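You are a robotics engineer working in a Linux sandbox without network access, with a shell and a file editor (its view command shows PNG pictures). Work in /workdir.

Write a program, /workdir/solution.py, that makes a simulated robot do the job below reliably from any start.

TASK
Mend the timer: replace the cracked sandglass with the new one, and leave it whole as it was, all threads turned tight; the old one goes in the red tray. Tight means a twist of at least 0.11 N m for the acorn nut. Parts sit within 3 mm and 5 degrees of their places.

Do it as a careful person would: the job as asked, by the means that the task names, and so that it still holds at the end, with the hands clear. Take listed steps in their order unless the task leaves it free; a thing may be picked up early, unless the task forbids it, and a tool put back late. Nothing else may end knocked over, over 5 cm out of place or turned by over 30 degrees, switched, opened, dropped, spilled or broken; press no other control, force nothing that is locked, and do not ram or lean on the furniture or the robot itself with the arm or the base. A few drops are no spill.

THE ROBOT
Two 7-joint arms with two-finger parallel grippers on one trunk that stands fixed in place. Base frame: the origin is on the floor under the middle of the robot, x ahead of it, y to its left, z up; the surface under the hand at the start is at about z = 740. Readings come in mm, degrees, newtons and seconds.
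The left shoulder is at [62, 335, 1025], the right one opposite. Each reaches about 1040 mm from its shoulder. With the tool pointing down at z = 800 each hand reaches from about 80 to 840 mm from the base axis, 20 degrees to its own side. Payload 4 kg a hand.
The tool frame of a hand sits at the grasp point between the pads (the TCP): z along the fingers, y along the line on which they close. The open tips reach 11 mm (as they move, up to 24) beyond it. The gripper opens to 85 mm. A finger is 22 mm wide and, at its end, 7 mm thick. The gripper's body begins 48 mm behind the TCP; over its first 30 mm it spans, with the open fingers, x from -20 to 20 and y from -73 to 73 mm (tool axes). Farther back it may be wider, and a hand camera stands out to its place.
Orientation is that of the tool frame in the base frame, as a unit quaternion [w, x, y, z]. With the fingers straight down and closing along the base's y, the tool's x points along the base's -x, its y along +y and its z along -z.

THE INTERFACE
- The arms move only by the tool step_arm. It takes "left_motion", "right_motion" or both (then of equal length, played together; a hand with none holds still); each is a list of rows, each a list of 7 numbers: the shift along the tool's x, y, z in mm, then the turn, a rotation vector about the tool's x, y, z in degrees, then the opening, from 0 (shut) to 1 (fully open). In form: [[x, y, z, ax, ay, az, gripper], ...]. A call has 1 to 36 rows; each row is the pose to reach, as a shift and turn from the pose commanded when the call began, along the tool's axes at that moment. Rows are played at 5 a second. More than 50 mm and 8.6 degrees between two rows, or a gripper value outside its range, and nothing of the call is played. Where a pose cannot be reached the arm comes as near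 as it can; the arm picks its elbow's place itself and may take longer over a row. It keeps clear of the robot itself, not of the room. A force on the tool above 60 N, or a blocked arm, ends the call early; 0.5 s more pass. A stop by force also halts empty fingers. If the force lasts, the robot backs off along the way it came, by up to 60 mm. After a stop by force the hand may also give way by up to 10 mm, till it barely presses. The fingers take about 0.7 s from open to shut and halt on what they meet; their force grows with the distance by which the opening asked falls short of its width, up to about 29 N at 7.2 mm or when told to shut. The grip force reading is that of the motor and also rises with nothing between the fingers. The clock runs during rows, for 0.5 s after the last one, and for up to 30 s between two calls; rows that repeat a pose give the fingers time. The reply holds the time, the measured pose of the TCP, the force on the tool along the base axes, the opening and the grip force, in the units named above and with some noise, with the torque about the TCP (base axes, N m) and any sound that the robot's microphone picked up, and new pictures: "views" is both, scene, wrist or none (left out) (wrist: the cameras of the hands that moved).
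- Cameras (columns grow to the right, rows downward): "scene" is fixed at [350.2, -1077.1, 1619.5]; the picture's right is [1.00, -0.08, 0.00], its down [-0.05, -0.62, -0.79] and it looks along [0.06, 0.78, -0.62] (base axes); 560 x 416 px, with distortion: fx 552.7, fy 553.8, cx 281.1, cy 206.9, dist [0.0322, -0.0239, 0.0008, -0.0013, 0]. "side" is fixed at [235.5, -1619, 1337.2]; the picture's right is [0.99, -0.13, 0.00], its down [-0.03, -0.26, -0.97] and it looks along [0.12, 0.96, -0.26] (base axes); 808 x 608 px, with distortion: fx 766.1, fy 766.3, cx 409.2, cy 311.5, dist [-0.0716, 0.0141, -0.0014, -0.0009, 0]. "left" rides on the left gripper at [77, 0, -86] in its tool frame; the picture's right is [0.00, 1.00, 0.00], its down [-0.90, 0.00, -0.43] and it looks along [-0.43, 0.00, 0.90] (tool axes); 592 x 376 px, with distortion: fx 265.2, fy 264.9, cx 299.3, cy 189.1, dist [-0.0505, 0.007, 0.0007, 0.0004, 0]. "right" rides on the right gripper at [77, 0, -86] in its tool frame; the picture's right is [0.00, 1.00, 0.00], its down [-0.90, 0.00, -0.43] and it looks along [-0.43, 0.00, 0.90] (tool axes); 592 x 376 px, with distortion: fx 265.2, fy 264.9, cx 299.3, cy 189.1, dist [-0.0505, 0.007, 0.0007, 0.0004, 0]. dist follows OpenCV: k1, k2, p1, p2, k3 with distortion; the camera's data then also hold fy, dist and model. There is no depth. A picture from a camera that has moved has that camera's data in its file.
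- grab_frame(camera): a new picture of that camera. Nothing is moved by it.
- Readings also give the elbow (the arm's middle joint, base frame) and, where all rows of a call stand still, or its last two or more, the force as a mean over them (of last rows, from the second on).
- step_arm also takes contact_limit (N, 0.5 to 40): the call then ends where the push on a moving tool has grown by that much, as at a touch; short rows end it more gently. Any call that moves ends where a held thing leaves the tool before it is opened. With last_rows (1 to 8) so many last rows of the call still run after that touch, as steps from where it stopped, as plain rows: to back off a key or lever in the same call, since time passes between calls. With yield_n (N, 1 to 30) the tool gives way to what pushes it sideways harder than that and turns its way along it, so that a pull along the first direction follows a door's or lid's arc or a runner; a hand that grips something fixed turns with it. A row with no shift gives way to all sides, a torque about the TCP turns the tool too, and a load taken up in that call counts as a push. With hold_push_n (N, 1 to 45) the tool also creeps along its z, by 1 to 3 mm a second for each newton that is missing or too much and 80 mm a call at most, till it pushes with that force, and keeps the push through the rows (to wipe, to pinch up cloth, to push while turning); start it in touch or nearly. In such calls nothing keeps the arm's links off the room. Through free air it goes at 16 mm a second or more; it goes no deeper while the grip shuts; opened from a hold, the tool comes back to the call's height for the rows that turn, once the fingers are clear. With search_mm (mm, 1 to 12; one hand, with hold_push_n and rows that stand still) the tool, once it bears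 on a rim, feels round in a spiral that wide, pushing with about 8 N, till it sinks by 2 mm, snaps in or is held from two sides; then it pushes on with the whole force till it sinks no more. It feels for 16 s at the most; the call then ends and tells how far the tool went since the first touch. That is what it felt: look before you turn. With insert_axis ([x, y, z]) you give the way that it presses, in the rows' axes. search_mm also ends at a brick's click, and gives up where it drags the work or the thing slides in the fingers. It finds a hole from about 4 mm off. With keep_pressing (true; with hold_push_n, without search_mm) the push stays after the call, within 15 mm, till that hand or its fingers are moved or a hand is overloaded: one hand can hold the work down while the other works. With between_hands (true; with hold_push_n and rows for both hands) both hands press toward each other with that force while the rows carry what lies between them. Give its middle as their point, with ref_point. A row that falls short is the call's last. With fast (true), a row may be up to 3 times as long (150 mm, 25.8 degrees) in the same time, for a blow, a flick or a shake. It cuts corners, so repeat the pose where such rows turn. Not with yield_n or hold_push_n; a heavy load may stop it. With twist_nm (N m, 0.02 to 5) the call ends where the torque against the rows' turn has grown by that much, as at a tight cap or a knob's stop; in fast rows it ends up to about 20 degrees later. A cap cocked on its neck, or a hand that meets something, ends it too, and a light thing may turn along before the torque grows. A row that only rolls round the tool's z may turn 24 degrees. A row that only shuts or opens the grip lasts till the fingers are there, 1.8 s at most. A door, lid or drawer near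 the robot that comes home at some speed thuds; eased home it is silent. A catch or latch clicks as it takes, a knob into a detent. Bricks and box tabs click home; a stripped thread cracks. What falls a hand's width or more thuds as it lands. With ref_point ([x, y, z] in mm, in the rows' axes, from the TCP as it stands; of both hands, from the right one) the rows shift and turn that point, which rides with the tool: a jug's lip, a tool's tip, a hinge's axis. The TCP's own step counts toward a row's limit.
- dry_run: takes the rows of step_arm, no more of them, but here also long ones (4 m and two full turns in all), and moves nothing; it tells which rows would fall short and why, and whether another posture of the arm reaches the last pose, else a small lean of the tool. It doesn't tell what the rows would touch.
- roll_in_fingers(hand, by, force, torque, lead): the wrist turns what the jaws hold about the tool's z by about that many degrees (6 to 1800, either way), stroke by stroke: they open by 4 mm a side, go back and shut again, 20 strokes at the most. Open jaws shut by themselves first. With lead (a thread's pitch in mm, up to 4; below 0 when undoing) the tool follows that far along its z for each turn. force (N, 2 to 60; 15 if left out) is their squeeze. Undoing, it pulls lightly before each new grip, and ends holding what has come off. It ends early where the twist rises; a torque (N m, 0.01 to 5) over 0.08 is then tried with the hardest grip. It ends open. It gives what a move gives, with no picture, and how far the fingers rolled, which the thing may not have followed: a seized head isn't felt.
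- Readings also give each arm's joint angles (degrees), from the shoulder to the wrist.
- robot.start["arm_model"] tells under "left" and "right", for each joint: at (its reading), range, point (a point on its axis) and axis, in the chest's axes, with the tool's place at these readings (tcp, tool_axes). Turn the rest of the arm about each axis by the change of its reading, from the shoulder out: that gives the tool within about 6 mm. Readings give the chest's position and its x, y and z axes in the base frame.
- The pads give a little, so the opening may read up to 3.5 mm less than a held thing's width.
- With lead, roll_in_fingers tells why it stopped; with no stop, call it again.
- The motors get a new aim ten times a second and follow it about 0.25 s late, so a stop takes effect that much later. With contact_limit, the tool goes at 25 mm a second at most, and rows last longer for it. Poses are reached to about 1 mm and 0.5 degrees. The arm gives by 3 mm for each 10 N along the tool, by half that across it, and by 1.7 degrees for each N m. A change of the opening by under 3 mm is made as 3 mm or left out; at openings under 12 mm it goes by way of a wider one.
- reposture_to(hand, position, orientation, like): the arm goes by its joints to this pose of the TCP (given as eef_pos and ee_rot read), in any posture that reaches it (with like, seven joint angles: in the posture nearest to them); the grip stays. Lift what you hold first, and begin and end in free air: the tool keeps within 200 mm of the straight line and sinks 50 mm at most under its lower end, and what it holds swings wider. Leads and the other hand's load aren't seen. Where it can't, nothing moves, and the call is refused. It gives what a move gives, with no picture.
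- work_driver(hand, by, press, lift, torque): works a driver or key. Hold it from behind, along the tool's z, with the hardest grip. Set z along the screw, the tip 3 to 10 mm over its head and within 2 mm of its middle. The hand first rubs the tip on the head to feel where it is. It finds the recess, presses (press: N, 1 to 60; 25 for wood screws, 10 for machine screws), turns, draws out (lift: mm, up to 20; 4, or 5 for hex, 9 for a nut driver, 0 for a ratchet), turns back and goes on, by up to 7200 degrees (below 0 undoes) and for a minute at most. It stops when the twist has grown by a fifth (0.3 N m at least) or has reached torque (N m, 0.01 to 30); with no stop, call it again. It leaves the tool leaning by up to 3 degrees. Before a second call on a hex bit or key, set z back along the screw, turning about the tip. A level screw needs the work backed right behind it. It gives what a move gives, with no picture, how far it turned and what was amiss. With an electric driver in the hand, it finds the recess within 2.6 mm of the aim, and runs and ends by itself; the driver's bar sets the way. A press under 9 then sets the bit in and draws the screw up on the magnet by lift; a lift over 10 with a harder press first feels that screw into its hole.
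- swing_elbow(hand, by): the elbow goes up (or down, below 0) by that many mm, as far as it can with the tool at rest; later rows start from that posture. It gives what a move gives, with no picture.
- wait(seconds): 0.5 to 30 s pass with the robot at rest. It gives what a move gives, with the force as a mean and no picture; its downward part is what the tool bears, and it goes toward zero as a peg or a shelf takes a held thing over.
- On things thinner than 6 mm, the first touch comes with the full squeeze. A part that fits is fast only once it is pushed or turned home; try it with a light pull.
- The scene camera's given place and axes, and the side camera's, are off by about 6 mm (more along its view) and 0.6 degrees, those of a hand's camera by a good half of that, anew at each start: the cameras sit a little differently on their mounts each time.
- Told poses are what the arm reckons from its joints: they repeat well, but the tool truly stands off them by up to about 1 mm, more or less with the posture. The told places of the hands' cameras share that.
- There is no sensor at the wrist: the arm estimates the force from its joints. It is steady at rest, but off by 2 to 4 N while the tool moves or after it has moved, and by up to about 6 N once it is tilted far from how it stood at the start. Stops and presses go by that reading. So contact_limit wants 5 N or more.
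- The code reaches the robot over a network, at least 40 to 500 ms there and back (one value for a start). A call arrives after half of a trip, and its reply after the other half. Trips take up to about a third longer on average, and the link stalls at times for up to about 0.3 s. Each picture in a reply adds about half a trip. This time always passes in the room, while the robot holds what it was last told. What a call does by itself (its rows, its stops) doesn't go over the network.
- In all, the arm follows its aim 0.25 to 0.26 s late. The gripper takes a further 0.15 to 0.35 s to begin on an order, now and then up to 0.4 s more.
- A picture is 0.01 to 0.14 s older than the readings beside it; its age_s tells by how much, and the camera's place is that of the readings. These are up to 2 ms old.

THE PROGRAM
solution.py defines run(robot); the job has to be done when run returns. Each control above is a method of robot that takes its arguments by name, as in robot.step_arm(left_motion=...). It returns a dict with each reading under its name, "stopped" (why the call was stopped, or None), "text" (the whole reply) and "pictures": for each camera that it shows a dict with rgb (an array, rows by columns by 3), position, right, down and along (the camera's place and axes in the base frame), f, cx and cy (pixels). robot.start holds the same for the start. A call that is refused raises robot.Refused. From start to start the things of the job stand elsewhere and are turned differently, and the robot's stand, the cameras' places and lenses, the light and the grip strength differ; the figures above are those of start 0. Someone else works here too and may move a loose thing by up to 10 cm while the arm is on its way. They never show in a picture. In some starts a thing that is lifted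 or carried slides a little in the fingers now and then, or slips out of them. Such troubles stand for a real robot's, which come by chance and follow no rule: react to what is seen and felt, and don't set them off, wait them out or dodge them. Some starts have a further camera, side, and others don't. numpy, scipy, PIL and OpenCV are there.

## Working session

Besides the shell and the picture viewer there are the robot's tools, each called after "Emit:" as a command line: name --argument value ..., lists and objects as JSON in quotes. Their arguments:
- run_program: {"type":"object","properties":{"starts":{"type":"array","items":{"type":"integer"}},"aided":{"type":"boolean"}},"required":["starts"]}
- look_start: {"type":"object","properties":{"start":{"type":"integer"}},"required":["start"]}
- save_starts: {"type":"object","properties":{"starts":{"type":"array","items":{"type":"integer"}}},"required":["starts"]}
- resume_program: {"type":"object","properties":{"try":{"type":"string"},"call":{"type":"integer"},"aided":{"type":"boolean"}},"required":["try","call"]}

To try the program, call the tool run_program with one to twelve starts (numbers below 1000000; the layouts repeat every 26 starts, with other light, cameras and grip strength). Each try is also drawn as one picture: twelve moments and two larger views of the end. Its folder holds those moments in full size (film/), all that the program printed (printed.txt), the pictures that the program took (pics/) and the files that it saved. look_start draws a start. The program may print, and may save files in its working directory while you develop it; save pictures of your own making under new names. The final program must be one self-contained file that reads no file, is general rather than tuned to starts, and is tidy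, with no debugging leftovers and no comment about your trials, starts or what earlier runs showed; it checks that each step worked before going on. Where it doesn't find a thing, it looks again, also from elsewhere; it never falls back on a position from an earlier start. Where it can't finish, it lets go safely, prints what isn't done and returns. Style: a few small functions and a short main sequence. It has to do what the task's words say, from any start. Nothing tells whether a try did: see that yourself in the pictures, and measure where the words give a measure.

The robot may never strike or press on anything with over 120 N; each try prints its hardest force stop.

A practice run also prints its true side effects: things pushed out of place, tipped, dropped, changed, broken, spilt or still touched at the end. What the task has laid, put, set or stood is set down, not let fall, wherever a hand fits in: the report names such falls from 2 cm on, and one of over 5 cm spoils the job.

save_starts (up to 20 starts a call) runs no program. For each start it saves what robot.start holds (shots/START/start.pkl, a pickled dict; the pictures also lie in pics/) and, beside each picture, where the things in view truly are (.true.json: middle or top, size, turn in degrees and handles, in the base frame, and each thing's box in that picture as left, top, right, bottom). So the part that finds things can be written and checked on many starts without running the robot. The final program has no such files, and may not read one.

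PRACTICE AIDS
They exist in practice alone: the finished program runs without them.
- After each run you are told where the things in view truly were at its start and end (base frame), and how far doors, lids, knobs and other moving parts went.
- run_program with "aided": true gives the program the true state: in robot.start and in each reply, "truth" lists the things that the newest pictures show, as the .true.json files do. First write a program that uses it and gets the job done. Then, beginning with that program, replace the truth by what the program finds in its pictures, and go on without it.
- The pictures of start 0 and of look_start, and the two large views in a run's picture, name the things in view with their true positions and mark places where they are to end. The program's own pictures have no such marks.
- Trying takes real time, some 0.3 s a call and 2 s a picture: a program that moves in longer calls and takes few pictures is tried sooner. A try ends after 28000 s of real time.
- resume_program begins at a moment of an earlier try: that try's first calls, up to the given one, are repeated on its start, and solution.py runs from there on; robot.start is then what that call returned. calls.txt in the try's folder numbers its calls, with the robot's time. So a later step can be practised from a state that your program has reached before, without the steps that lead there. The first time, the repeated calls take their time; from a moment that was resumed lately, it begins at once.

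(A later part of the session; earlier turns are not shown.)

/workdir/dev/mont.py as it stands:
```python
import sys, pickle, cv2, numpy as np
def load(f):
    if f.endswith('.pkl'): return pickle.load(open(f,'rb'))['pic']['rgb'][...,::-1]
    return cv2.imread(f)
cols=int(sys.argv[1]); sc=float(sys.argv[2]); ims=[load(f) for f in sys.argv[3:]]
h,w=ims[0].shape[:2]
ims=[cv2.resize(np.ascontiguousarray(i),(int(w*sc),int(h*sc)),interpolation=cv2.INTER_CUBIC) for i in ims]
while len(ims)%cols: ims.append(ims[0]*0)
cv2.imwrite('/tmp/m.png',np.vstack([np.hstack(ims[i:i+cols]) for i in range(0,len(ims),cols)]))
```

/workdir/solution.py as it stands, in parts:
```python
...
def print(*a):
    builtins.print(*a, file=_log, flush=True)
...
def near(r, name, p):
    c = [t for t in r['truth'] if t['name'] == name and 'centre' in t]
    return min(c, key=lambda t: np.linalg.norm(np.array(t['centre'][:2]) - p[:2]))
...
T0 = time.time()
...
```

View /tmp/m.png

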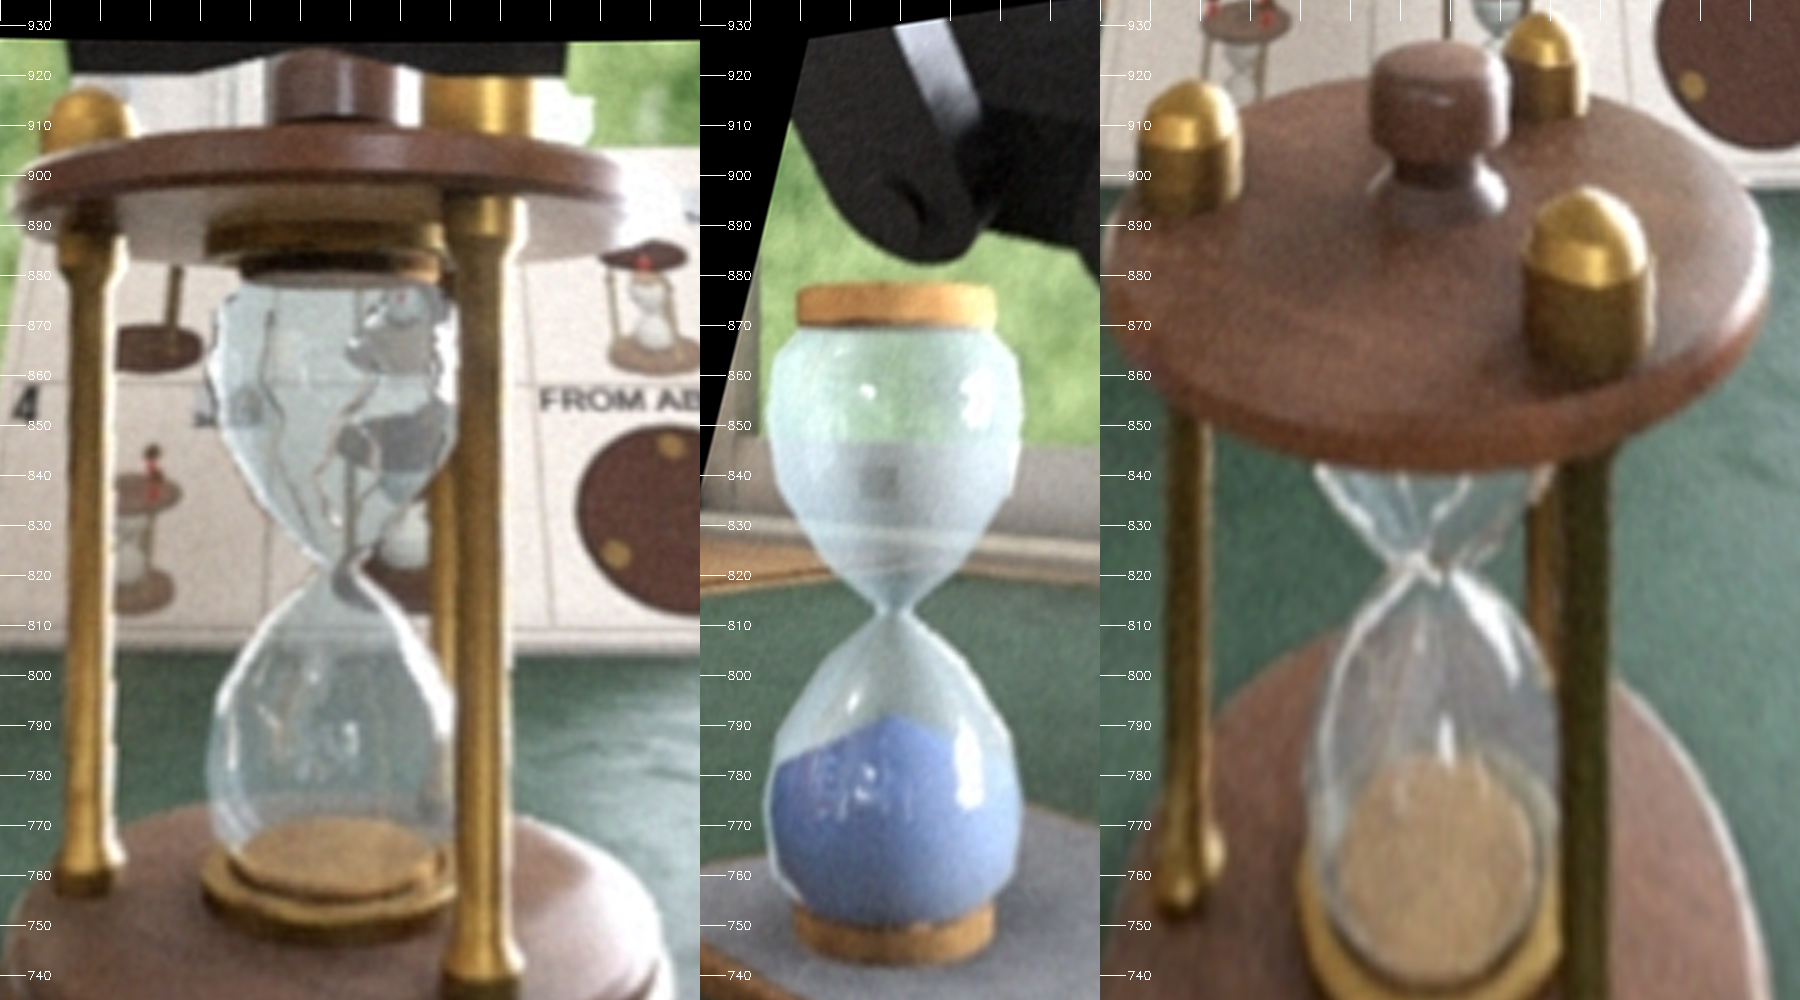

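```bash
cd /workdir; cat > dev/aid.py <<'E'
import numpy as np, cv2, pickle, time
from scipy.spatial.transform import Rotation as Rot
_log = open('log.txt', 'w'); T0 = time.time()
def log(*a): print(*a, file=_log, flush=True)
SH = np.array([60., 330.])
def down(yaw, lean=0.0):
    return (Rot.from_euler('z', yaw, degrees=True) * Rot.from_euler('y', 180 - lean, degrees=True)).as_matrix()
def unit(a): return np.array([np.cos(np.radians(a)), np.sin(np.radians(a))])
def heading(v): return np.degrees(np.arctan2(v[1], v[0]))
def azim(p): return heading(np.array(p[:2]) - SH)
def wrap(a, lo=-180, per=360): return (a - lo) % per + lo
class Arm:
    def __init__(s, robot, name):
        s.robot, s.name, s.r = robot, name, robot.start
        s.yaw, s.lean, s.grip, s.n = 0., 0., 85., 0
    def get(s, k): return np.array(s.r[f'{s.name}_{k}'], float)
    @property
    def p(s): return s.get('eef_pos')
    @property
    def R(s): return Rot.from_quat(np.roll(s.get('ee_rot'), -1)).as_matrix()
    def play(s, rows, **kw):
        s.r = s.robot.step_arm(**{f'{s.name}_motion': [[*map(float, r[:6]), r[6] / 85] for r in rows]}, **kw)
        return s.r['stopped']
    def sync(s):
        R = s.R; s.yaw += wrap(np.degrees(np.arctan2(-R[0, 1], R[1, 1])) - s.yaw)
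    def go(s, xy=None, z=None, yaw=None, lean=None, grip=None, mm=35, **kw):
        a = np.array([*s.p, s.yaw, s.lean])
        b = np.array([*(a[:2] if xy is None else xy[:2]), a[2] if z is None else z, a[3] if yaw is None else yaw, a[4] if lean is None else lean])
        if grip is not None: s.grip = grip
        n = int(max(1, np.ceil(np.linalg.norm((b - a)[:3]) / mm), np.ceil(np.linalg.norm((b - a)[3:]) / 7.5)))
        way = list(np.linspace(a, b, n + 1)[1:]) + [b]
        for i in range(0, len(way), 36):
            R, p = s.R, s.p
            rows = [[*R.T @ (w[:3] - p), *Rot.from_matrix(R.T @ down(*w[3:])).as_rotvec(degrees=True), s.grip] for w in way[i:i + 36]]
            st = s.play(rows, **kw)
            s.yaw, s.lean = way[i:i + 36][-1][3:]
            if st: s.sync(); return st
    def jaws(s, w):
        s.grip = w; s.play([[0] * 6 + [w]]); return float(s.get('opening'))
    def pic(s, tag):
        r = s.robot.grab_frame(camera=s.name); s.n += 1
        s.r['truth'] = r['truth']
        pickle.dump(dict(pic=r['pictures'][s.name], p=s.p, R=s.R, truth=r['truth'], opening=s.get('opening'), joints=s.get('joint angles')), open(f'{s.n:03d}_{tag}.pkl', 'wb'))
    def T(s, name, near=None):
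        for k in range(3):
            c = [t for t in s.r['truth'] if t['name'] == name and 'centre' in t]
            if near is not None: c = [t for t in c if np.linalg.norm(np.array(t['centre'][:2]) - near[:2]) < (30 if k < 2 else 200)]
            if c: break
            s.r['truth'] = s.robot.grab_frame(camera=('side', 'scene', s.name)[k])['truth']
        if not c: return None
        t = c[0] if near is None else min(c, key=lambda t: np.linalg.norm(np.array(t['centre'][:2]) - near[:2]))
        return np.array([*t['centre'], t['yaw'], t['tilt']])
    def st(s, tag, *names):
        out = ''
        for nm in names:
            c = [t for t in s.r['truth'] if t['name'] == nm and 'centre' in t]
            if c:
                t = min(c, key=lambda t: np.linalg.norm(np.array(t['centre'][:2]) - s.p[:2])); out += f" {nm[:7]} {[int(v) for v in t['centre']]} {t['yaw']:.0f} {t['tilt']}"
        log(tag, s.p, f'y{s.yaw:.0f} l{s.lean:.0f} o{s.get("opening")}', 'F', s.get('force'), out, 'j', s.get('joint angles').astype(int), (s.r['stopped'] or '')[:60], s.r['clock'], round(time.time() - T0))
NUT, FR, PL, OLD, NEW = 'acorn nut', 'sand timer frame', 'timer top plate', 'cracked sandglass', 'new sandglass'
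def turn(deg, grip, start=(0, 0, 0), a0=0, shift=(0, 0, 0)):
    n = int(np.ceil(abs(deg) / 24))
    return [[*(np.array(start) + np.array(shift) * i / n), 0, 0, a0 + deg * i / n, grip] for i in range(1, n + 1)]
def stroke(A, deg, back=True, **kw):
    dz = deg / 360
    rows = [[0] * 6 + [0]] + turn(deg, 0, shift=(0, 0, dz))
    if back: rows += [[0, 0, dz, 0, 0, deg, 33]] + turn(-deg, 33, (0, 0, dz), deg)
    else: A.yaw -= deg
    A.grip = 33 if back else 0
    return A.play(rows, **kw)
def descend(A, xy, z, limit=6, extra=4):
    A.go(xy, z + 14, mm=20); A.go(xy, z + 6, mm=5)
    return A.go(xy, z - extra, mm=1, contact_limit=limit)
def spot(obst, near, r, reach=600):
    g = np.stack(np.meshgrid(np.arange(330, 720, 5), np.arange(-100, 600, 5)), -1).reshape(-1, 2).astype(float)
    ok = (np.linalg.norm(g - SH, axis=1) < reach) & (np.linalg.norm(g - SH, axis=1) > 300) & (g[:, 0] > 330 + r) & (g[:, 0] < 700 - r)
    for c, q in obst: ok &= np.linalg.norm(g - c[:2], axis=1) > q + r
    g = g[ok]; return g[np.argmin(np.linalg.norm(g - near[:2], axis=1))]
def run(robot):
    A, B = Arm(robot, 'left'), Arm(robot, 'right')
    B.go([330, -480], 1130, -60)
    for i, (xy, yaw) in enumerate([((430, 330), 20), ((430, 30), 0), ((430, 30), 140)]):
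        A.go(xy, 1130, yaw); A.pic('over')
    F = A.T(FR); tray = A.T('red tray'); G = A.T(NEW); board = A.T('glass board')
    obst = [(tray, 115), (G, 130 if G[4] < 45 else 85), (board, 100)]
    if np.linalg.norm(F[:2] - SH) > 615:
        A.go(F - 40 * np.r_[unit(azim(F)), 0, 0, 0], 985, azim(F) + 90); A.pic('far')
        yaw = wrap(F[3] + 90 - 90, azim(F) + 90, 60)
        A.go(F, 960, yaw, grip=50); A.go(F, 926, mm=15); A.jaws(0); A.st('knob', FR)
        to = spot([(tray, 115), (G, 70), (board, 90)], F, 66)
        A.go(z=941, mm=5); A.st('lifted', FR); A.go(to, mm=15); descend(A, to, 926, 8); A.st('down', FR); A.jaws(50); A.go(z=970); F = A.T(FR)
    for rho in (45, 135, 225, 315):
        A.go(F, 965, azim(F) + rho, grip=85); A.pic('cal')
    obst.append((F, 170))
    parked = []
    for k in range(3):
        F = A.T(FR); N = F[:2] + 50 * unit(F[3] + 90 + 120 * k)
        A.go(N, 955, azim(N) + 36, grip=40); A.pic('nutabove'); N = A.T(NUT, N)
        A.go(N, 935, mm=15); A.go(N, 923.5, mm=6)
        for i in range(8):
            if i % 3 == 0:
                A.pic('nutin'); N = A.T(NUT, N); A.go(N, 923.5 + 0.8 * i)
            stroke(A, -288, i < 7)
        A.st('undone', NUT, FR); A.pic('nutheld0')
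        A.go(z=A.p[2] + 10, mm=2, contact_limit=6); A.st('pull', NUT, FR)
        A.go(z=952); A.pic('nutheld1')
        to = spot(obst, F, 22); obst.append((to, 45))
        yaw = wrap(heading(F[:2] - to), azim(to) + 15)
        if yaw > azim(to) + 345: yaw -= 15
        A.go(to, 955, yaw); A.go(z=800); A.pic('nutheld2'); descend(A, to, 765.5); A.st('nut down', NUT); A.jaws(40); A.go(z=800); A.pic('nuttable'); A.st('left', NUT)
        parked.append((to, yaw)); A.go(z=960)
    F = A.T(FR)
    for rho in (300, 180, 60):
        A.go(F, 960, azim(F) + rho, grip=85); A.pic('studs')
    yaw = wrap(F[3] + 90 + 180, azim(F) + 90, 120)
    P = A.T(PL); A.go(P, 955, yaw, grip=50); A.pic('knobabove'); A.go(P, 926, mm=10); A.jaws(0); A.pic('plateheld0'); A.st('knob', PL, FR)
    A.go(z=950, mm=3, contact_limit=15); A.st('plate up', PL, FR, OLD); A.pic('plateheld1'); A.go(z=975); A.pic('plateheld2')
    pto = spot(obst[:3] + [(F, 130)] + obst[4:], F, 70); obst.append((pto, 80))
    pyaw = np.clip(wrap(heading(F[:2] - pto), azim(pto)), azim(pto) + 25, azim(pto) + 335)
    A.go(pto, 975, pyaw); A.go(z=820); A.pic('plateheld3'); descend(A, pto, 782); A.st('plate down', PL); A.jaws(50); A.go(z=830, grip=85); A.pic('platetable'); A.go(z=900); A.pic('platetable'); A.go(z=975)
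    for rho in (60, 180, 300):
        A.go(F, 965, azim(F) + rho, grip=85); A.pic('open')
    F = A.T(FR); O = A.T(OLD)
    out = wrap(F[3] + 90 + 60, heading(tray[:2] - F[:2]) - 60, 120)
    yaw = wrap(out + 180, azim(F) + 15)
    A.go(O, 950, yaw, -25, grip=72); A.pic('oldabove'); A.go(O, 876, mm=10, contact_limit=10); A.st('old at', OLD, FR); A.jaws(0); A.st('old grip', OLD, FR); A.pic('oldheld0')
    A.go(z=886, mm=2); A.go(z=936, mm=10); A.st('old up', OLD, FR); A.pic('oldheld1')
    A.go(O[:2] + 100 * unit(out), mm=15, contact_limit=10); A.st('old out', OLD, FR)
    A.go(tray, 936, azim(tray) + 180); A.pic('oldheld2'); A.st('over tray', OLD); descend(A, tray, 862); A.st('old down', OLD); A.jaws(80); A.go(z=940, mm=15); A.pic('oldtray'); A.st('left', OLD); A.go(z=975)
    for rho in (180, 60):
        A.go(F, 965, azim(F) + rho, 0, grip=85); A.pic('empty')
    G = A.T(NEW)
    if G[4] > 45:
        A.go(G, 975, azim(G) + 90); A.go(z=900); A.pic('lying')
        r = A.robot.grab_frame(camera='left')['pictures']['left']
        rgb = r['rgb'].astype(float); blue = (rgb[..., 2] - rgb[..., 1] > 25) & (rgb[..., 2] - rgb[..., 0] > 50); blue[260:] = 0
        v, u = np.nonzero(blue); u, v = np.median(u), np.median(v)
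        d = r['along'] + r['right'] * (u - r['cx']) / r['f'] + r['down'] * (v - r['cy']) / r['f']; b = r['position'] + d * (765 - r['position'][2]) / d[2]
        a = heading(b[:2] - G[:2]); log('lying', G, 'blue', b, a)
        top = G[:2] - 39 * unit(a)
        A.go(top, 900, wrap(a, azim(top) - 10)); A.go(z=830); A.pic('lying2'); A.go(top, 768, mm=10, contact_limit=10); A.jaws(0); A.st('lying grip', NEW); A.pic('lyingheld0')
        A.go(z=850, mm=10); A.st('lying up', NEW); A.pic('lyingheld1')
        to = spot(obst[:1] + obst[2:], np.array([520., 450.]), 50); log('stand at', to)
        A.go(z=900); A.go(to, 900, 90); A.go(to, 900, 90, -90); A.st('turned', NEW); A.pic('lyingheld2')
        descend(A, to, 844); A.st('stood', NEW); A.jaws(85); A.go(to + [0, 70], mm=15); A.st('free', NEW); A.go(z=975); A.go(to, 975, 90, 0); G = A.T(NEW)
    F = A.T(FR)
    A.go(G, 975, azim(G) + 90, grip=85); A.pic('new'); A.go(G, 950, azim(G) + 180); A.pic('new'); A.go(G, G[2] + 85, grip=75); A.pic('newabove')
    A.go(G, G[2] + 53, mm=10, contact_limit=10); A.jaws(0); A.st('new grip', NEW); A.pic('newheld0')
    out = wrap(F[3] + 90 + 60, heading(G[:2] - F[:2]) - 60, 120)
    A.go(z=936, mm=15); A.pic('newheld1')
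    gate = F[:2] + 100 * unit(out); yaw = wrap(out + 180, azim(F) + 15)
    A.go(gate, 936, yaw); A.pic('newheld2'); A.go(F, mm=15, contact_limit=10); A.st('new in', NEW, FR); A.pic('newheld3')
    for off in (3, 2, 1, 0):
        A.go(z=896, mm=10); A.pic('newheld4'); to = A.p[:2] + A.T(FR)[:2] - A.T(NEW)[:2] + [off, 0]
        descend(A, to, 876); A.st(f'new down {off}', NEW, FR)
    A.pic('newheld5'); A.jaws(68); A.go(z=960, mm=10); A.st('new left', NEW, FR)
    for rho in (180, 60):
        A.go(F, 965, azim(F) + rho, 0, grip=85); A.pic('filled')
    P = A.T(PL, pto); A.go(P, 975, pyaw, grip=50); A.go(z=820); A.pic('knobabove'); P = A.T(PL); A.go(P, 782, mm=10); A.jaws(0); A.pic('plateheld4'); A.go(z=975)
    F = A.T(FR); P = A.T(PL); yaw = wrap(A.yaw + F[3] - P[3], azim(F) + 120, 120)
    A.go(F, 975, yaw); A.pic('plateheld5')
    for off in (3, 2, 1, 0):
        A.go(z=958, mm=5); A.pic('plateheld6'); F = A.T(FR); P = A.T(PL); to = A.p[:2] + F[:2] - P[:2] + [off, 0]
        A.go(to, 952, A.yaw + wrap(F[3] - P[3], -60, 120)); A.go(to, 948, mm=4); A.go(to, 922, mm=1, contact_limit=7); A.st(f'plate down {off}', PL, FR, NEW); A.pic('plateheld7')
    if A.p[2] > 929: return
    A.jaws(50); A.go(z=960); A.pic('studs')
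    for k, (to, yaw) in enumerate(parked):
        A.go(to, 960, yaw, grip=40); A.go(z=800); A.pic('nuttable'); n = A.T(NUT, to); A.go(n, 777, mm=15); A.go(n, 765.5, mm=6); A.pic('nuttable2'); A.jaws(0); A.pic('nutheld3'); A.go(z=960)
        F = A.T(FR); N = F[:2] + 50 * unit(F[3] + 90 + 120 * k)
        A.go(N, 955, azim(N) + 324); A.pic('nutheld4'); F = A.T(FR); N = F[:2] + 50 * unit(F[3] + 90 + 120 * k); to = A.p[:2] + N - A.T(NUT, N)[:2]
        descend(A, to, 929.5); A.st('nut on', NUT, FR); A.pic('nutheld5')
        z = A.p[2]
        for i in range(7):
            stroke(A, 288)
            if i % 2 == 0:
                A.pic('nutin'); A.go(A.T(NUT, N), z - 0.8 * (i + 1))
        A.st('run in', NUT, FR)
        A.r = robot.roll_in_fingers(hand='left', by=720, force=30, torque=0.2, lead=1.0); A.sync(); A.st('tight', NUT, FR); log(A.r['fingers rolled'])
        A.grip = 33; A.go(z=960)
    A.go(F, 1000, azim(F) + 90, grip=85); A.pic('end')
E
cp dev/aid.py solution.py
```

```text
(no output)
```

Emit:
run_program --starts '[0,3,4,9,13,16,21,24]' --aided true

```text
start 0: the program ran to its end; ended at 875 s after 344 calls; force stops 0; side effects: none; picture: runs/008_start0/film.png
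truly, at the start (base frame, mm): sand timer frame middle [346.0, -36.0, 823.0], turned -133.0 degrees; new sandglass middle [542.0, 189.0, 813.0], turned 55.0 degrees; timer top plate middle [346.0, -36.0, 904.0], turned -133.0 degrees; acorn nut middle [382.0, -71.0, 909.0], turned -133.0 degrees; acorn nut middle [357.0, 12.0, 909.0], turned -133.0 degrees; acorn nut middle [298.0, -51.0, 909.0], turned -133.0 degrees; cracked sandglass middle [346.0, -36.0, 823.0], turned -133.0 degrees; red tray top [473.0, -296.0, 744.0], turned -90.0 degrees; red tray middle [473.0, -296.0, 755.0], turned -90.0 degrees; glass board middle [492.0, 192.0, 744.0], turned -80.0 degrees
truly, at the end (base frame, mm): sand timer frame middle [350.0, -40.0, 823.0], turned -136.0 degrees; new sandglass middle [350.0, -41.0, 823.0], turned 86.0 degrees; timer top plate middle [351.0, -40.0, 904.0], turned -137.0 degrees; acorn nut middle [385.0, -76.0, 909.0], turned -23.0 degrees; acorn nut middle [364.0, 8.0, 909.0], turned -9.0 degrees; acorn nut middle [302.0, -52.0, 909.0], turned -16.0 degrees; cracked sandglass middle [472.0, -298.0, 809.0], turned -87.0 degrees; red tray top [473.0, -296.0, 744.0], turned -90.0 degrees; glass board middle [492.0, 192.0, 744.0], turned -80.0 degrees; red tray middle [473.0, -296.0, 755.0], turned -90.0 degrees

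start 3: the program crashed; ended at 137 s after 41 calls; force stops 0; side effects: timer nut is still touched; picture: runs/008_start3/film.png
truly, at the start (base frame, mm): sand timer frame middle [545.0, 46.0, 823.0], turned -142.0 degrees; new sandglass middle [419.0, 290.0, 813.0], turned 127.0 degrees; timer top plate middle [545.0, 46.0, 904.0], turned -142.0 degrees; acorn nut middle [576.0, 7.0, 909.0], turned -142.0 degrees; acorn nut middle [563.0, 93.0, 909.0], turned -142.0 degrees; acorn nut middle [496.0, 39.0, 909.0], turned -142.0 degrees; cracked sandglass middle [545.0, 46.0, 823.0], turned -142.0 degrees; red tray top [448.0, -200.0, 744.0], turned -80.0 degrees; glass board middle [485.0, 319.0, 744.0], turned -107.0 degrees; red tray middle [448.0, -200.0, 755.0], turned -80.0 degrees
truly, at the end (base frame, mm): sand timer frame middle [544.0, 43.0, 823.0], turned -143.0 degrees; new sandglass middle [419.0, 290.0, 813.0], turned 127.0 degrees; timer top plate middle [544.0, 43.0, 904.0], turned -143.0 degrees; acorn nut middle [572.0, 4.0, 936.0], turned 1.0 degrees; acorn nut middle [564.0, 89.0, 909.0], turned -143.0 degrees; acorn nut middle [494.0, 37.0, 909.0], turned -143.0 degrees; cracked sandglass middle [544.0, 43.0, 823.0], turned -143.0 degrees; red tray top [448.0, -200.0, 744.0], turned -80.0 degrees; red tray middle [448.0, -200.0, 755.0], turned -80.0 degrees; sand timer leaflet middle [795.0, 198.0, 873.0], turned -95.0 degrees; glass board middle [485.0, 319.0, 744.0], turned -107.0 degrees
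Traceback (most recent call last):
  File "solution.py", line 107, in run
    to = spot(obst, F, 22); obst.append((to, 45))
  File "solution.py", line 77, in spot
    for c, q in obst: ok &= np.linalg.norm(g - c[:2], axis=1) > q + r
                                               ~^^^^
TypeError: 'NoneType' object is not subscriptable

start 4: the program crashed; ended at 129 s after 44 calls; force stops 0; side effects: timer nut is still touched; picture: runs/008_start4/film.png
truly, at the start (base frame, mm): sand timer frame middle [599.0, 76.0, 823.0], turned -100.0 degrees; new sandglass middle [329.0, 328.0, 765.0], turned -99.0 degrees; timer top plate middle [599.0, 76.0, 904.0], turned -100.0 degrees; acorn nut middle [649.0, 67.0, 909.0], turned -100.0 degrees; acorn nut middle [583.0, 123.0, 909.0], turned -100.0 degrees; acorn nut middle [567.0, 38.0, 909.0], turned -100.0 degrees; cracked sandglass middle [599.0, 76.0, 823.0], turned -100.0 degrees; red tray top [437.0, -210.0, 744.0], turned -107.0 degrees; glass board middle [487.0, 255.0, 744.0], turned -88.0 degrees; red tray middle [437.0, -210.0, 755.0], turned -107.0 degrees
truly, at the end (base frame, mm): sand timer frame middle [602.0, 75.0, 823.0], turned -101.0 degrees; new sandglass middle [329.0, 328.0, 765.0], turned -99.0 degrees; timer top plate middle [601.0, 75.0, 904.0], turned -101.0 degrees; acorn nut middle [650.0, 65.0, 936.0], turned 42.0 degrees; acorn nut middle [585.0, 122.0, 909.0], turned -101.0 degrees; acorn nut middle [569.0, 37.0, 909.0], turned -101.0 degrees; cracked sandglass middle [602.0, 75.0, 823.0], turned -101.0 degrees; red tray top [437.0, -210.0, 744.0], turned -107.0 degrees; sand timer leaflet middle [848.0, -31.0, 873.0], turned -85.0 degrees; glass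 board middle [487.0, 255.0, 744.0], turned -88.0 degrees; red tray middle [437.0, -210.0, 755.0], turned -107.0 degrees
Traceback (most recent call last):
  File "solution.py", line 107, in run
    to = spot(obst, F, 22); obst.append((to, 45))
  File "solution.py", line 77, in spot
    for c, q in obst: ok &= np.linalg.norm(g - c[:2], axis=1) > q + r
                                               ~^^^^
TypeError: 'NoneType' object is not subscriptable

start 9: the program crashed; ended at 123 s after 41 calls; force stops 0; side effects: timer nut is still touched; picture: runs/008_start9/film.png
truly, at the start (base frame, mm): sand timer frame middle [452.0, -37.0, 823.0], turned -159.0 degrees; new sandglass middle [616.0, 195.0, 813.0], turned -19.0 degrees; timer top plate middle [451.0, -37.0, 904.0], turned -159.0 degrees; acorn nut middle [470.0, -84.0, 909.0], turned -159.0 degrees; acorn nut middle [483.0, 2.0, 909.0], turned -159.0 degrees; acorn nut middle [402.0, -29.0, 909.0], turned -159.0 degrees; cracked sandglass middle [452.0, -37.0, 823.0], turned -159.0 degrees; red tray top [538.0, -280.0, 744.0], turned -88.0 degrees; red tray middle [538.0, -280.0, 755.0], turned -88.0 degrees
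truly, at the end (base frame, mm): sand timer frame middle [452.0, -41.0, 823.0], turned -157.0 degrees; new sandglass middle [616.0, 195.0, 813.0], turned -19.0 degrees; timer top plate middle [452.0, -41.0, 904.0], turned -157.0 degrees; acorn nut middle [471.0, -87.0, 938.0], turned -23.0 degrees; acorn nut middle [482.0, -1.0, 909.0], turned -157.0 degrees; acorn nut middle [402.0, -35.0, 909.0], turned -157.0 degrees; cracked sandglass middle [452.0, -41.0, 823.0], turned -157.0 degrees; red tray top [538.0, -280.0, 744.0], turned -88.0 degrees; red tray middle [538.0, -280.0, 755.0], turned -88.0 degrees; glass board middle [566.0, 198.0, 744.0], turned -90.0 degrees
Traceback (most recent call last):
  File "solution.py", line 107, in run
    to = spot(obst, F, 22); obst.append((to, 45))
  File "solution.py", line 77, in spot
    for c, q in obst: ok &= np.linalg.norm(g - c[:2], axis=1) > q + r
                                               ~^^^^
TypeError: 'NoneType' object is not subscriptable

start 13: the program crashed; ended at 146 s after 41 calls; force stops 0; side effects: timer nut is still touched; picture: runs/008_start13/film.png
truly, at the start (base frame, mm): sand timer frame middle [623.0, 121.0, 823.0], turned -111.0 degrees; new sandglass middle [585.0, 364.0, 813.0], turned -143.0 degrees; timer top plate middle [623.0, 121.0, 904.0], turned -111.0 degrees; acorn nut middle [670.0, 103.0, 909.0], turned -111.0 degrees; acorn nut middle [615.0, 170.0, 909.0], turned -111.0 degrees; acorn nut middle [584.0, 89.0, 909.0], turned -111.0 degrees; cracked sandglass middle [623.0, 121.0, 823.0], turned -111.0 degrees; red tray top [522.0, -107.0, 744.0], turned -85.0 degrees; glass board middle [539.0, 340.0, 744.0], turned -80.0 degrees; red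 tray middle [522.0, -107.0, 755.0], turned -85.0 degrees
truly, at the end (base frame, mm): sand timer frame middle [623.0, 119.0, 823.0], turned -112.0 degrees; new sandglass middle [585.0, 364.0, 813.0], turned -143.0 degrees; timer top plate middle [623.0, 119.0, 904.0], turned -112.0 degrees; acorn nut middle [670.0, 100.0, 937.0], turned 33.0 degrees; acorn nut middle [616.0, 168.0, 909.0], turned -112.0 degrees; acorn nut middle [584.0, 88.0, 909.0], turned -112.0 degrees; cracked sandglass middle [623.0, 119.0, 823.0], turned -112.0 degrees; red tray top [522.0, -107.0, 744.0], turned -85.0 degrees; sand timer leaflet middle [851.0, 40.0, 873.0], turned -87.0 degrees; red tray middle [522.0, -107.0, 755.0], turned -85.0 degrees; glass board middle [539.0, 340.0, 744.0], turned -80.0 degrees
Traceback (most recent call last):
  File "solution.py", line 107, in run
    to = spot(obst, F, 22); obst.append((to, 45))
  File "solution.py", line 77, in spot
    for c, q in obst: ok &= np.linalg.norm(g - c[:2], axis=1) > q + r
                                               ~^^^^
TypeError: 'NoneType' object is not subscriptable

start 16: the program crashed; ended at 21 s after 18 calls; force stops 0; side effects: timer top is still touched; picture: runs/008_start16/film.png
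truly, at the start (base frame, mm): sand timer frame middle [633.0, -16.0, 823.0], turned -84.0 degrees; new sandglass middle [489.0, 102.0, 765.0], turned 13.0 degrees; timer top plate middle [633.0, -16.0, 904.0], turned -84.0 degrees; acorn nut middle [683.0, -10.0, 909.0], turned -84.0 degrees; acorn nut middle [604.0, 25.0, 909.0], turned -84.0 degrees; acorn nut middle [613.0, -61.0, 909.0], turned -84.0 degrees; cracked sandglass middle [633.0, -16.0, 823.0], turned -84.0 degrees; red tray top [511.0, -237.0, 744.0], turned -129.0 degrees; red tray middle [511.0, -237.0, 755.0], turned -129.0 degrees; glass board middle [500.0, 260.0, 744.0], turned -83.0 degrees; duster middle [647.0, -496.0, 763.0], its own corners [[703.0, -487.0, 741.0], [651.0, -584.0, 747.0], [606.0, -582.0, 741.0], [663.0, -388.0, 749.0]], 19% lying open
truly, at the end (base frame, mm): sand timer frame middle [633.0, -16.0, 823.0], turned -84.0 degrees; new sandglass middle [489.0, 102.0, 765.0], turned 13.0 degrees; timer top plate middle [633.0, -16.0, 904.0], turned -84.0 degrees; acorn nut middle [683.0, -10.0, 909.0], turned -84.0 degrees; acorn nut middle [604.0, 25.0, 909.0], turned -84.0 degrees; acorn nut middle [613.0, -61.0, 909.0], turned -84.0 degrees; cracked sandglass middle [633.0, -16.0, 823.0], turned -84.0 degrees; red tray top [511.0, -237.0, 744.0], turned -129.0 degrees; sand timer leaflet middle [853.0, 79.0, 873.0], turned -95.0 degrees; red tray middle [511.0, -237.0, 755.0], turned -129.0 degrees; glass board middle [500.0, 260.0, 744.0], turned -83.0 degrees
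Traceback (most recent call last):
  File "solution.py", line 90, in run
    to = spot([(tray, 115), (G, 70), (board, 90)], F, 66)
  File "solution.py", line 77, in spot
    for c, q in obst: ok &= np.linalg.norm(g - c[:2], axis=1) > q + r
                                               ~^^^^
TypeError: 'NoneType' object is not subscriptable

start 21: the program crashed; ended at 22 s after 18 calls; force stops 0; side effects: timer top is still touched; picture: runs/008_start21/film.png
truly, at the start (base frame, mm): sand timer frame middle [629.0, 29.0, 823.0], turned -104.0 degrees; new sandglass middle [383.0, 270.0, 765.0], turned -81.0 degrees; timer top plate middle [629.0, 29.0, 904.0], turned -104.0 degrees; acorn nut middle [678.0, 17.0, 909.0], turned -104.0 degrees; acorn nut middle [615.0, 77.0, 909.0], turned -104.0 degrees; acorn nut middle [594.0, -7.0, 909.0], turned -104.0 degrees; cracked sandglass middle [629.0, 29.0, 823.0], turned -104.0 degrees; red tray top [493.0, -212.0, 744.0], turned -72.0 degrees; red tray middle [493.0, -212.0, 755.0], turned -72.0 degrees; glass board middle [535.0, 300.0, 744.0], turned -90.0 degrees
truly, at the end (base frame, mm): sand timer frame middle [629.0, 29.0, 823.0], turned -104.0 degrees; new sandglass middle [383.0, 270.0, 765.0], turned -81.0 degrees; timer top plate middle [629.0, 30.0, 904.0], turned -104.0 degrees; acorn nut middle [678.0, 17.0, 909.0], turned -104.0 degrees; acorn nut middle [615.0, 77.0, 909.0], turned -104.0 degrees; acorn nut middle [594.0, -7.0, 909.0], turned -104.0 degrees; cracked sandglass middle [629.0, 29.0, 823.0], turned -104.0 degrees; red tray top [493.0, -212.0, 744.0], turned -72.0 degrees; sand timer leaflet middle [849.0, -35.0, 873.0], turned -83.0 degrees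; red tray middle [493.0, -212.0, 755.0], turned -72.0 degrees; glass board middle [535.0, 300.0, 744.0], turned -90.0 degrees
Traceback (most recent call last):
  File "solution.py", line 90, in run
    to = spot([(tray, 115), (G, 70), (board, 90)], F, 66)
  File "solution.py", line 77, in spot
    for c, q in obst: ok &= np.linalg.norm(g - c[:2], axis=1) > q + r
                                               ~^^^^
TypeError: 'NoneType' object is not subscriptable

start 24: the program crashed; ended at 25 s after 15 calls; force stops 0; side effects: timer top is still touched; picture: runs/008_start24/film.png
truly, at the start (base frame, mm): sand timer frame middle [692.0, 113.0, 823.0], turned -118.0 degrees; new sandglass middle [619.0, 334.0, 813.0], turned -120.0 degrees; timer top plate middle [692.0, 113.0, 904.0], turned -118.0 degrees; acorn nut middle [736.0, 90.0, 909.0], turned -118.0 degrees; acorn nut middle [690.0, 163.0, 909.0], turned -118.0 degrees; acorn nut middle [650.0, 87.0, 909.0], turned -118.0 degrees; cracked sandglass middle [692.0, 113.0, 823.0], turned -118.0 degrees; red tray top [574.0, -109.0, 744.0], turned -120.0 degrees; red tray middle [574.0, -109.0, 755.0], turned -120.0 degrees; glass board middle [565.0, 352.0, 744.0], turned -95.0 degrees
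truly, at the end (base frame, mm): sand timer frame middle [692.0, 113.0, 823.0], turned -118.0 degrees; new sandglass middle [619.0, 334.0, 813.0], turned -120.0 degrees; timer top plate middle [692.0, 113.0, 904.0], turned -118.0 degrees; acorn nut middle [736.0, 90.0, 909.0], turned -118.0 degrees; acorn nut middle [690.0, 163.0, 909.0], turned -118.0 degrees; acorn nut middle [650.0, 87.0, 909.0], turned -118.0 degrees; cracked sandglass middle [692.0, 113.0, 823.0], turned -118.0 degrees; red tray top [574.0, -109.0, 744.0], turned -120.0 degrees; sand timer leaflet middle [945.0, 72.0, 873.0], turned -103.0 degrees; red tray middle [574.0, -109.0, 755.0], turned -120.0 degrees; glass board middle [565.0, 352.0, 744.0], turned -95.0 degrees
Traceback (most recent call last):
  File "solution.py", line 90, in run
    to = spot([(tray, 115), (G, 70), (board, 90)], F, 66)
  File "solution.py", line 77, in spot
    for c, q in obst: ok &= np.linalg.norm(g - c[:2], axis=1) > q + r
                                               ~^^^^
TypeError: 'NoneType' object is not subscriptable
```

```bash
cd /workdir; cat runs/008_start0/log.txt | sed 's/ j \[[^]]*\]//; s/stopped in row \([0-9]*\) (left hand).\{20,40\} /STOP\1 /; s/  */ /g' | cut -c1-190
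```

```text
undone [383.1 -75.4 930.4] y273 l0 o20.9 F [ 1.4 -0.3 1.8] acorn n [383, -75, 915] 7 0 sand ti [349, -39, 823] -136 0 116.1 278
pull [382.8 -74.6 939.7] y273 l0 o20.9 F [ 2.5 1.5 -0.9] acorn n [383, -75, 925] 7 1 sand ti [349, -39, 823] -136 0 118.0 283
nut down [530.6 20.2 766. ] y197 l0 o20.9 F [-0.6 2.8 2.1] acorn n [532, 20, 751] -69 0 STOP10 313
left [529.2 19.7 800.7] y197 l0 o40.0 F [ 1.5 0.7 -0.5] acorn n [531, 20, 751] -69 0 131.2 318
undone [364. 10.3 930.2] y277 l0 o20.9 F [2.3 4.3 0.9] acorn n [364, 9, 916] 7 0 sand ti [350, -38, 823] -136 0 214.9 501
pull [363.8 10.4 940.1] y277 l0 o20.9 F [ 2. 2.3 -1. ] acorn n [364, 10, 926] 6 0 sand ti [350, -38, 823] -136 0 216.8 507
nut down [370.3 154.8 765.9] y264 l0 o20.9 F [0.5 2.1 1.2] acorn n [371, 154, 751] -7 0 STOP10 526
left [369.9 155.8 799.4] y264 l0 o40.0 F [ 2.1 -0.1 1.3] acorn n [371, 154, 751] -7 0 228.9 529
undone [296.9 -59.5 931.6] y266 l0 o20.9 F [-1.1 -0.1 0.6] acorn n [297, -58, 916] 3 1 sand ti [343, -42, 823] -130 0 319.0 708
pull [297.5 -57.4 940.4] y266 l0 o20.9 F [ 1. 1.4 -0.1] acorn n [298, -56, 925] 2 0 sand ti [343, -42, 823] -130 0 320.9 713
nut down [355.3 225. 766.6] y269 l0 o20.9 F [0.6 1.8 2.3] acorn n [356, 227, 751] 4 0 STOP9 733
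left [355.3 224.1 800. ] y269 l0 o40.0 F [0.5 3. 0.6] acorn n [356, 227, 751] 4 0 333.7 737
knob [341.6 -42.1 926.6] y140 l0 o27.5 F [ 1. 1.2 -0.7] timer t [342, -42, 904] -130 0 sand ti [343, -42, 823] -130 0 354.2 762
plate up [342. -42. 949.9] y140 l0 o27.5 F [ 2. 1.3 -1.3] timer t [342, -42, 928] -130 1 sand ti [343, -42, 823] -130 0 cracked [343, -42, 823] -130 0 356.7 766
plate down [405. 339.8 783.1] y261 l0 o27.5 F [1.1 1.9 0.5] timer t [406, 339, 761] -9 1 STOP9 788
old at [343.2 -41.9 876.3] y80 l-25 o72.5 F [0.7 0.5 0.9] cracked [343, -42, 823] -130 0 sand ti [343, -42, 823] -130 0 399.6 829
old grip [343.1 -41.9 876.7] y80 l-25 o50.5 F [0.8 0.6 1. ] cracked [343, -42, 823] -130 1 sand ti [343, -42, 823] -130 0 401.4 832
old up [343.8 -42.1 936.3] y80 l-25 o50.5 F [0.6 1.2 0.4] cracked [343, -42, 883] -130 1 sand ti [343, -42, 823] -130 0 405.3 841
old out [ 325.1 -140.9 936. ] y80 l-25 o50.5 F [ 1.2 0.3 -0.7] cracked [325, -141, 883] -130 1 sand ti [343, -42, 823] -130 0 410.2 849
over tray [ 473.3 -296.4 936.8] y123 l-25 o50.5 F [ 1.4 1.7 -1.2] cracked [473, -297, 883] -87 1 412.5 854
old down [ 472.9 -296.7 862.5] y123 l-25 o50.5 F [-0.3 -0.3 3.5] cracked [473, -298, 809] -87 1 418.2 866
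left [ 473.6 -296.2 935.8] y123 l-25 o80.0 F [-0.4 1.7 -0.1] cracked [472, -298, 809] -87 0 421.8 872
new grip [542.5 189.2 866.3] y164 l0 o49.6 F [-0.1 -0.4 -0.2] new san [542, 189, 813] 55 0 441.4 898
new in [343.2 -41.7 935.9] y200 l0 o49.6 F [ 2.4 2. -2. ] new san [342, -43, 883] 91 0 sand ti [343, -42, 823] -130 0 450.5 918
new down 3 [346.8 -41.1 882.2] y200 l0 o49.6 F [2.3 0. 0.2] new san [346, -43, 829] 91 1 sand ti [343, -42, 823] -130 0 STOP5 931
new down 2 [345.3 -40.3 876.6] y200 l0 o49.6 F [ 1.4 0.7 -0.2] new san [344, -41, 823] 91 1 sand ti [343, -42, 823] -130 0 STOP10 945
new down 1 [344.5 -40.5 876.4] y200 l0 o49.6 F [0. 2.9 0.5] new san [344, -42, 823] 91 0 sand ti [343, -42, 823] -130 0 STOP10 959
new down 0 [344. -41. 876.4] y200 l0 o49.6 F [ 2.4 -0.2 1.4] new san [343, -42, 823] 91 0 sand ti [343, -42, 823] -130 0 STOP11 973
new left [343.7 -40.6 960.4] y200 l0 o68.4 F [ 0.1 0.7 -0.6] new san [343, -43, 823] 91 0 sand ti [343, -42, 823] -130 0 478.4 979
plate down 3 [345.9 -41.5 942.5] y140 l0 o27.5 F [1.6 0. 0.4] timer t [346, -42, 921] -130 0 sand ti [343, -42, 823] -130 0 new san [343, -43, 823] 91 0 STOP11 1035
plate down 2 [345.1 -42.3 942.6] y140 l0 o27.5 F [1.9 3.3 1.2] timer t [345, -43, 921] -130 0 sand ti [343, -42, 823] -130 0 new san [343, -43, 823] 91 0 STOP9 1048
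plate down 1 [343.1 -41.3 925.4] y140 l0 o27.5 F [0.3 2.1 1.9] timer t [344, -42, 904] -130 0 sand ti [343, -42, 823] -130 0 new san [343, -43, 823] 91 0 STOP28 1072
plate down 0 [342.5 -41.8 925.7] y140 l0 o27.5 F [ 1.8 -0.3 1.3] timer t [343, -42, 904] -130 0 sand ti [343, -42, 823] -130 0 new san [343, -43, 823] 91 0 STOP27 1095
nut on [381.8 -72.5 931.5] y273 l0 o20.9 F [0.6 1.8 0.2] acorn n [382, -74, 917] 8 1 sand ti [343, -42, 823] -130 0 STOP10 1134
run in [389.6 -75.1 925.5] y273 l0 o32.8 F [0.3 0. 0.7] acorn n [389, -76, 909] 159 0 sand ti [351, -43, 823] -132 0 632.2 1308
tight [388.2 -74.8 925.1] y147 l0 o31.6 F [1.3 0.1 0. ] acorn n [389, -76, 909] -18 0 sand ti [351, -43, 823] -131 0 the twist at the wrist rose to the torque asked for 649.4 1356
173.0
nut on [360.5 5.8 929. ] y277 l0 o20.9 F [1.4 0.9 0.7] acorn n [361, 7, 915] 5 0 sand ti [351, -42, 823] -131 0 STOP11 1392
run in [366.8 10.7 923.8] y277 l0 o33.6 F [0.2 1.8 1.3] acorn n [366, 11, 909] 154 0 sand ti [354, -37, 823] -135 0 737.6 1572
tight [366.3 12. 922.9] y157 l0 o31.6 F [0.5 1.7 0.1] acorn n [367, 12, 909] -8 0 sand ti [354, -37, 823] -135 0 the twist at the wrist rose to the torque asked for 755.1 1626
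179.0
nut on [305. -49.7 929.1] y267 l0 o20.9 F [0.4 1.5 1.9] acorn n [305, -50, 915] 3 0 sand ti [353, -37, 823] -135 0 STOP11 1661
run in [302.4 -51.9 923.8] y267 l0 o32.8 F [ 1.8 -1.9 0.9] acorn n [302, -52, 909] 149 0 sand ti [350, -40, 823] -136 0 846.2 1886
tight [301.6 -51.6 923.2] y147 l0 o31.6 F [ 1.5 -2.3 0.7] acorn n [302, -52, 909] -16 0 sand ti [350, -40, 823] -136 0 the twist at the wrist rose to the torque asked for 869.8 1984
169.0
```

```bash
cd /workdir
cd runs/008_start0; ls *.pkl | tr '\n' ' ' | sed 's/.pkl//g'; cd ../..; d=runs/008_start0; python3 dev/mont.py 3 1.05 $d/00[1-3]*.pkl $d/008*.pkl $d/010*.pkl $d/013*.pkl $d/015*.pkl $d/03[2-6]*.pkl
```

```text
001_over 002_over 003_over 004_cal 005_cal 006_cal 007_cal 008_nutabove 009_nutin 010_nutin 011_nutin 012_nutheld0 013_nutheld1 014_nutheld2 015_nuttable 016_nutabove 017_nutin 018_nutin 019_nutin 020_nutheld0 021_nutheld1 022_nutheld2 023_nuttable 024_nutabove 025_nutin 026_nutin 027_nutin 028_nutheld0 029_nutheld1 030_nutheld2 031_nuttable 032_studs 033_studs 034_studs 035_knobabove 036_plateheld0 037_plateheld1 038_plateheld2 039_plateheld3 040_platetable 041_platetable 042_open 043_open 044_open 045_oldabove 046_oldheld0 047_oldheld1 048_oldheld2 049_oldtray 050_empty 051_empty 052_new 053_new 054_newabove 055_newheld0 056_newheld1 057_newheld2 058_newheld3 059_newheld4 060_newheld4 061_newheld4 062_newheld4 063_newheld5 064_filled 065_filled 066_knobabove 067_plateheld4 068_plateheld5 069_plateheld6 070_plateheld7 071_plateheld6 072_plateheld7 073_plateheld6 074_plateheld7 075_plateheld6 076_plateheld7 077_studs 078_nuttable 079_nuttable2 080_nutheld3 081_nutheld4 082_nutheld5 083_nutin 084_nutin 085_nutin 086_nutin 087_nuttable 088_nuttable2 089_nutheld3 090_nutheld4 091_nutheld5 092_nutin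 093_nutin 094_nutin 095_nutin 096_nuttable 097_nuttable2 098_nutheld3 099_nutheld4 100_nutheld5 101_nutin 102_nutin 103_nutin 104_nutin 105_end 
```

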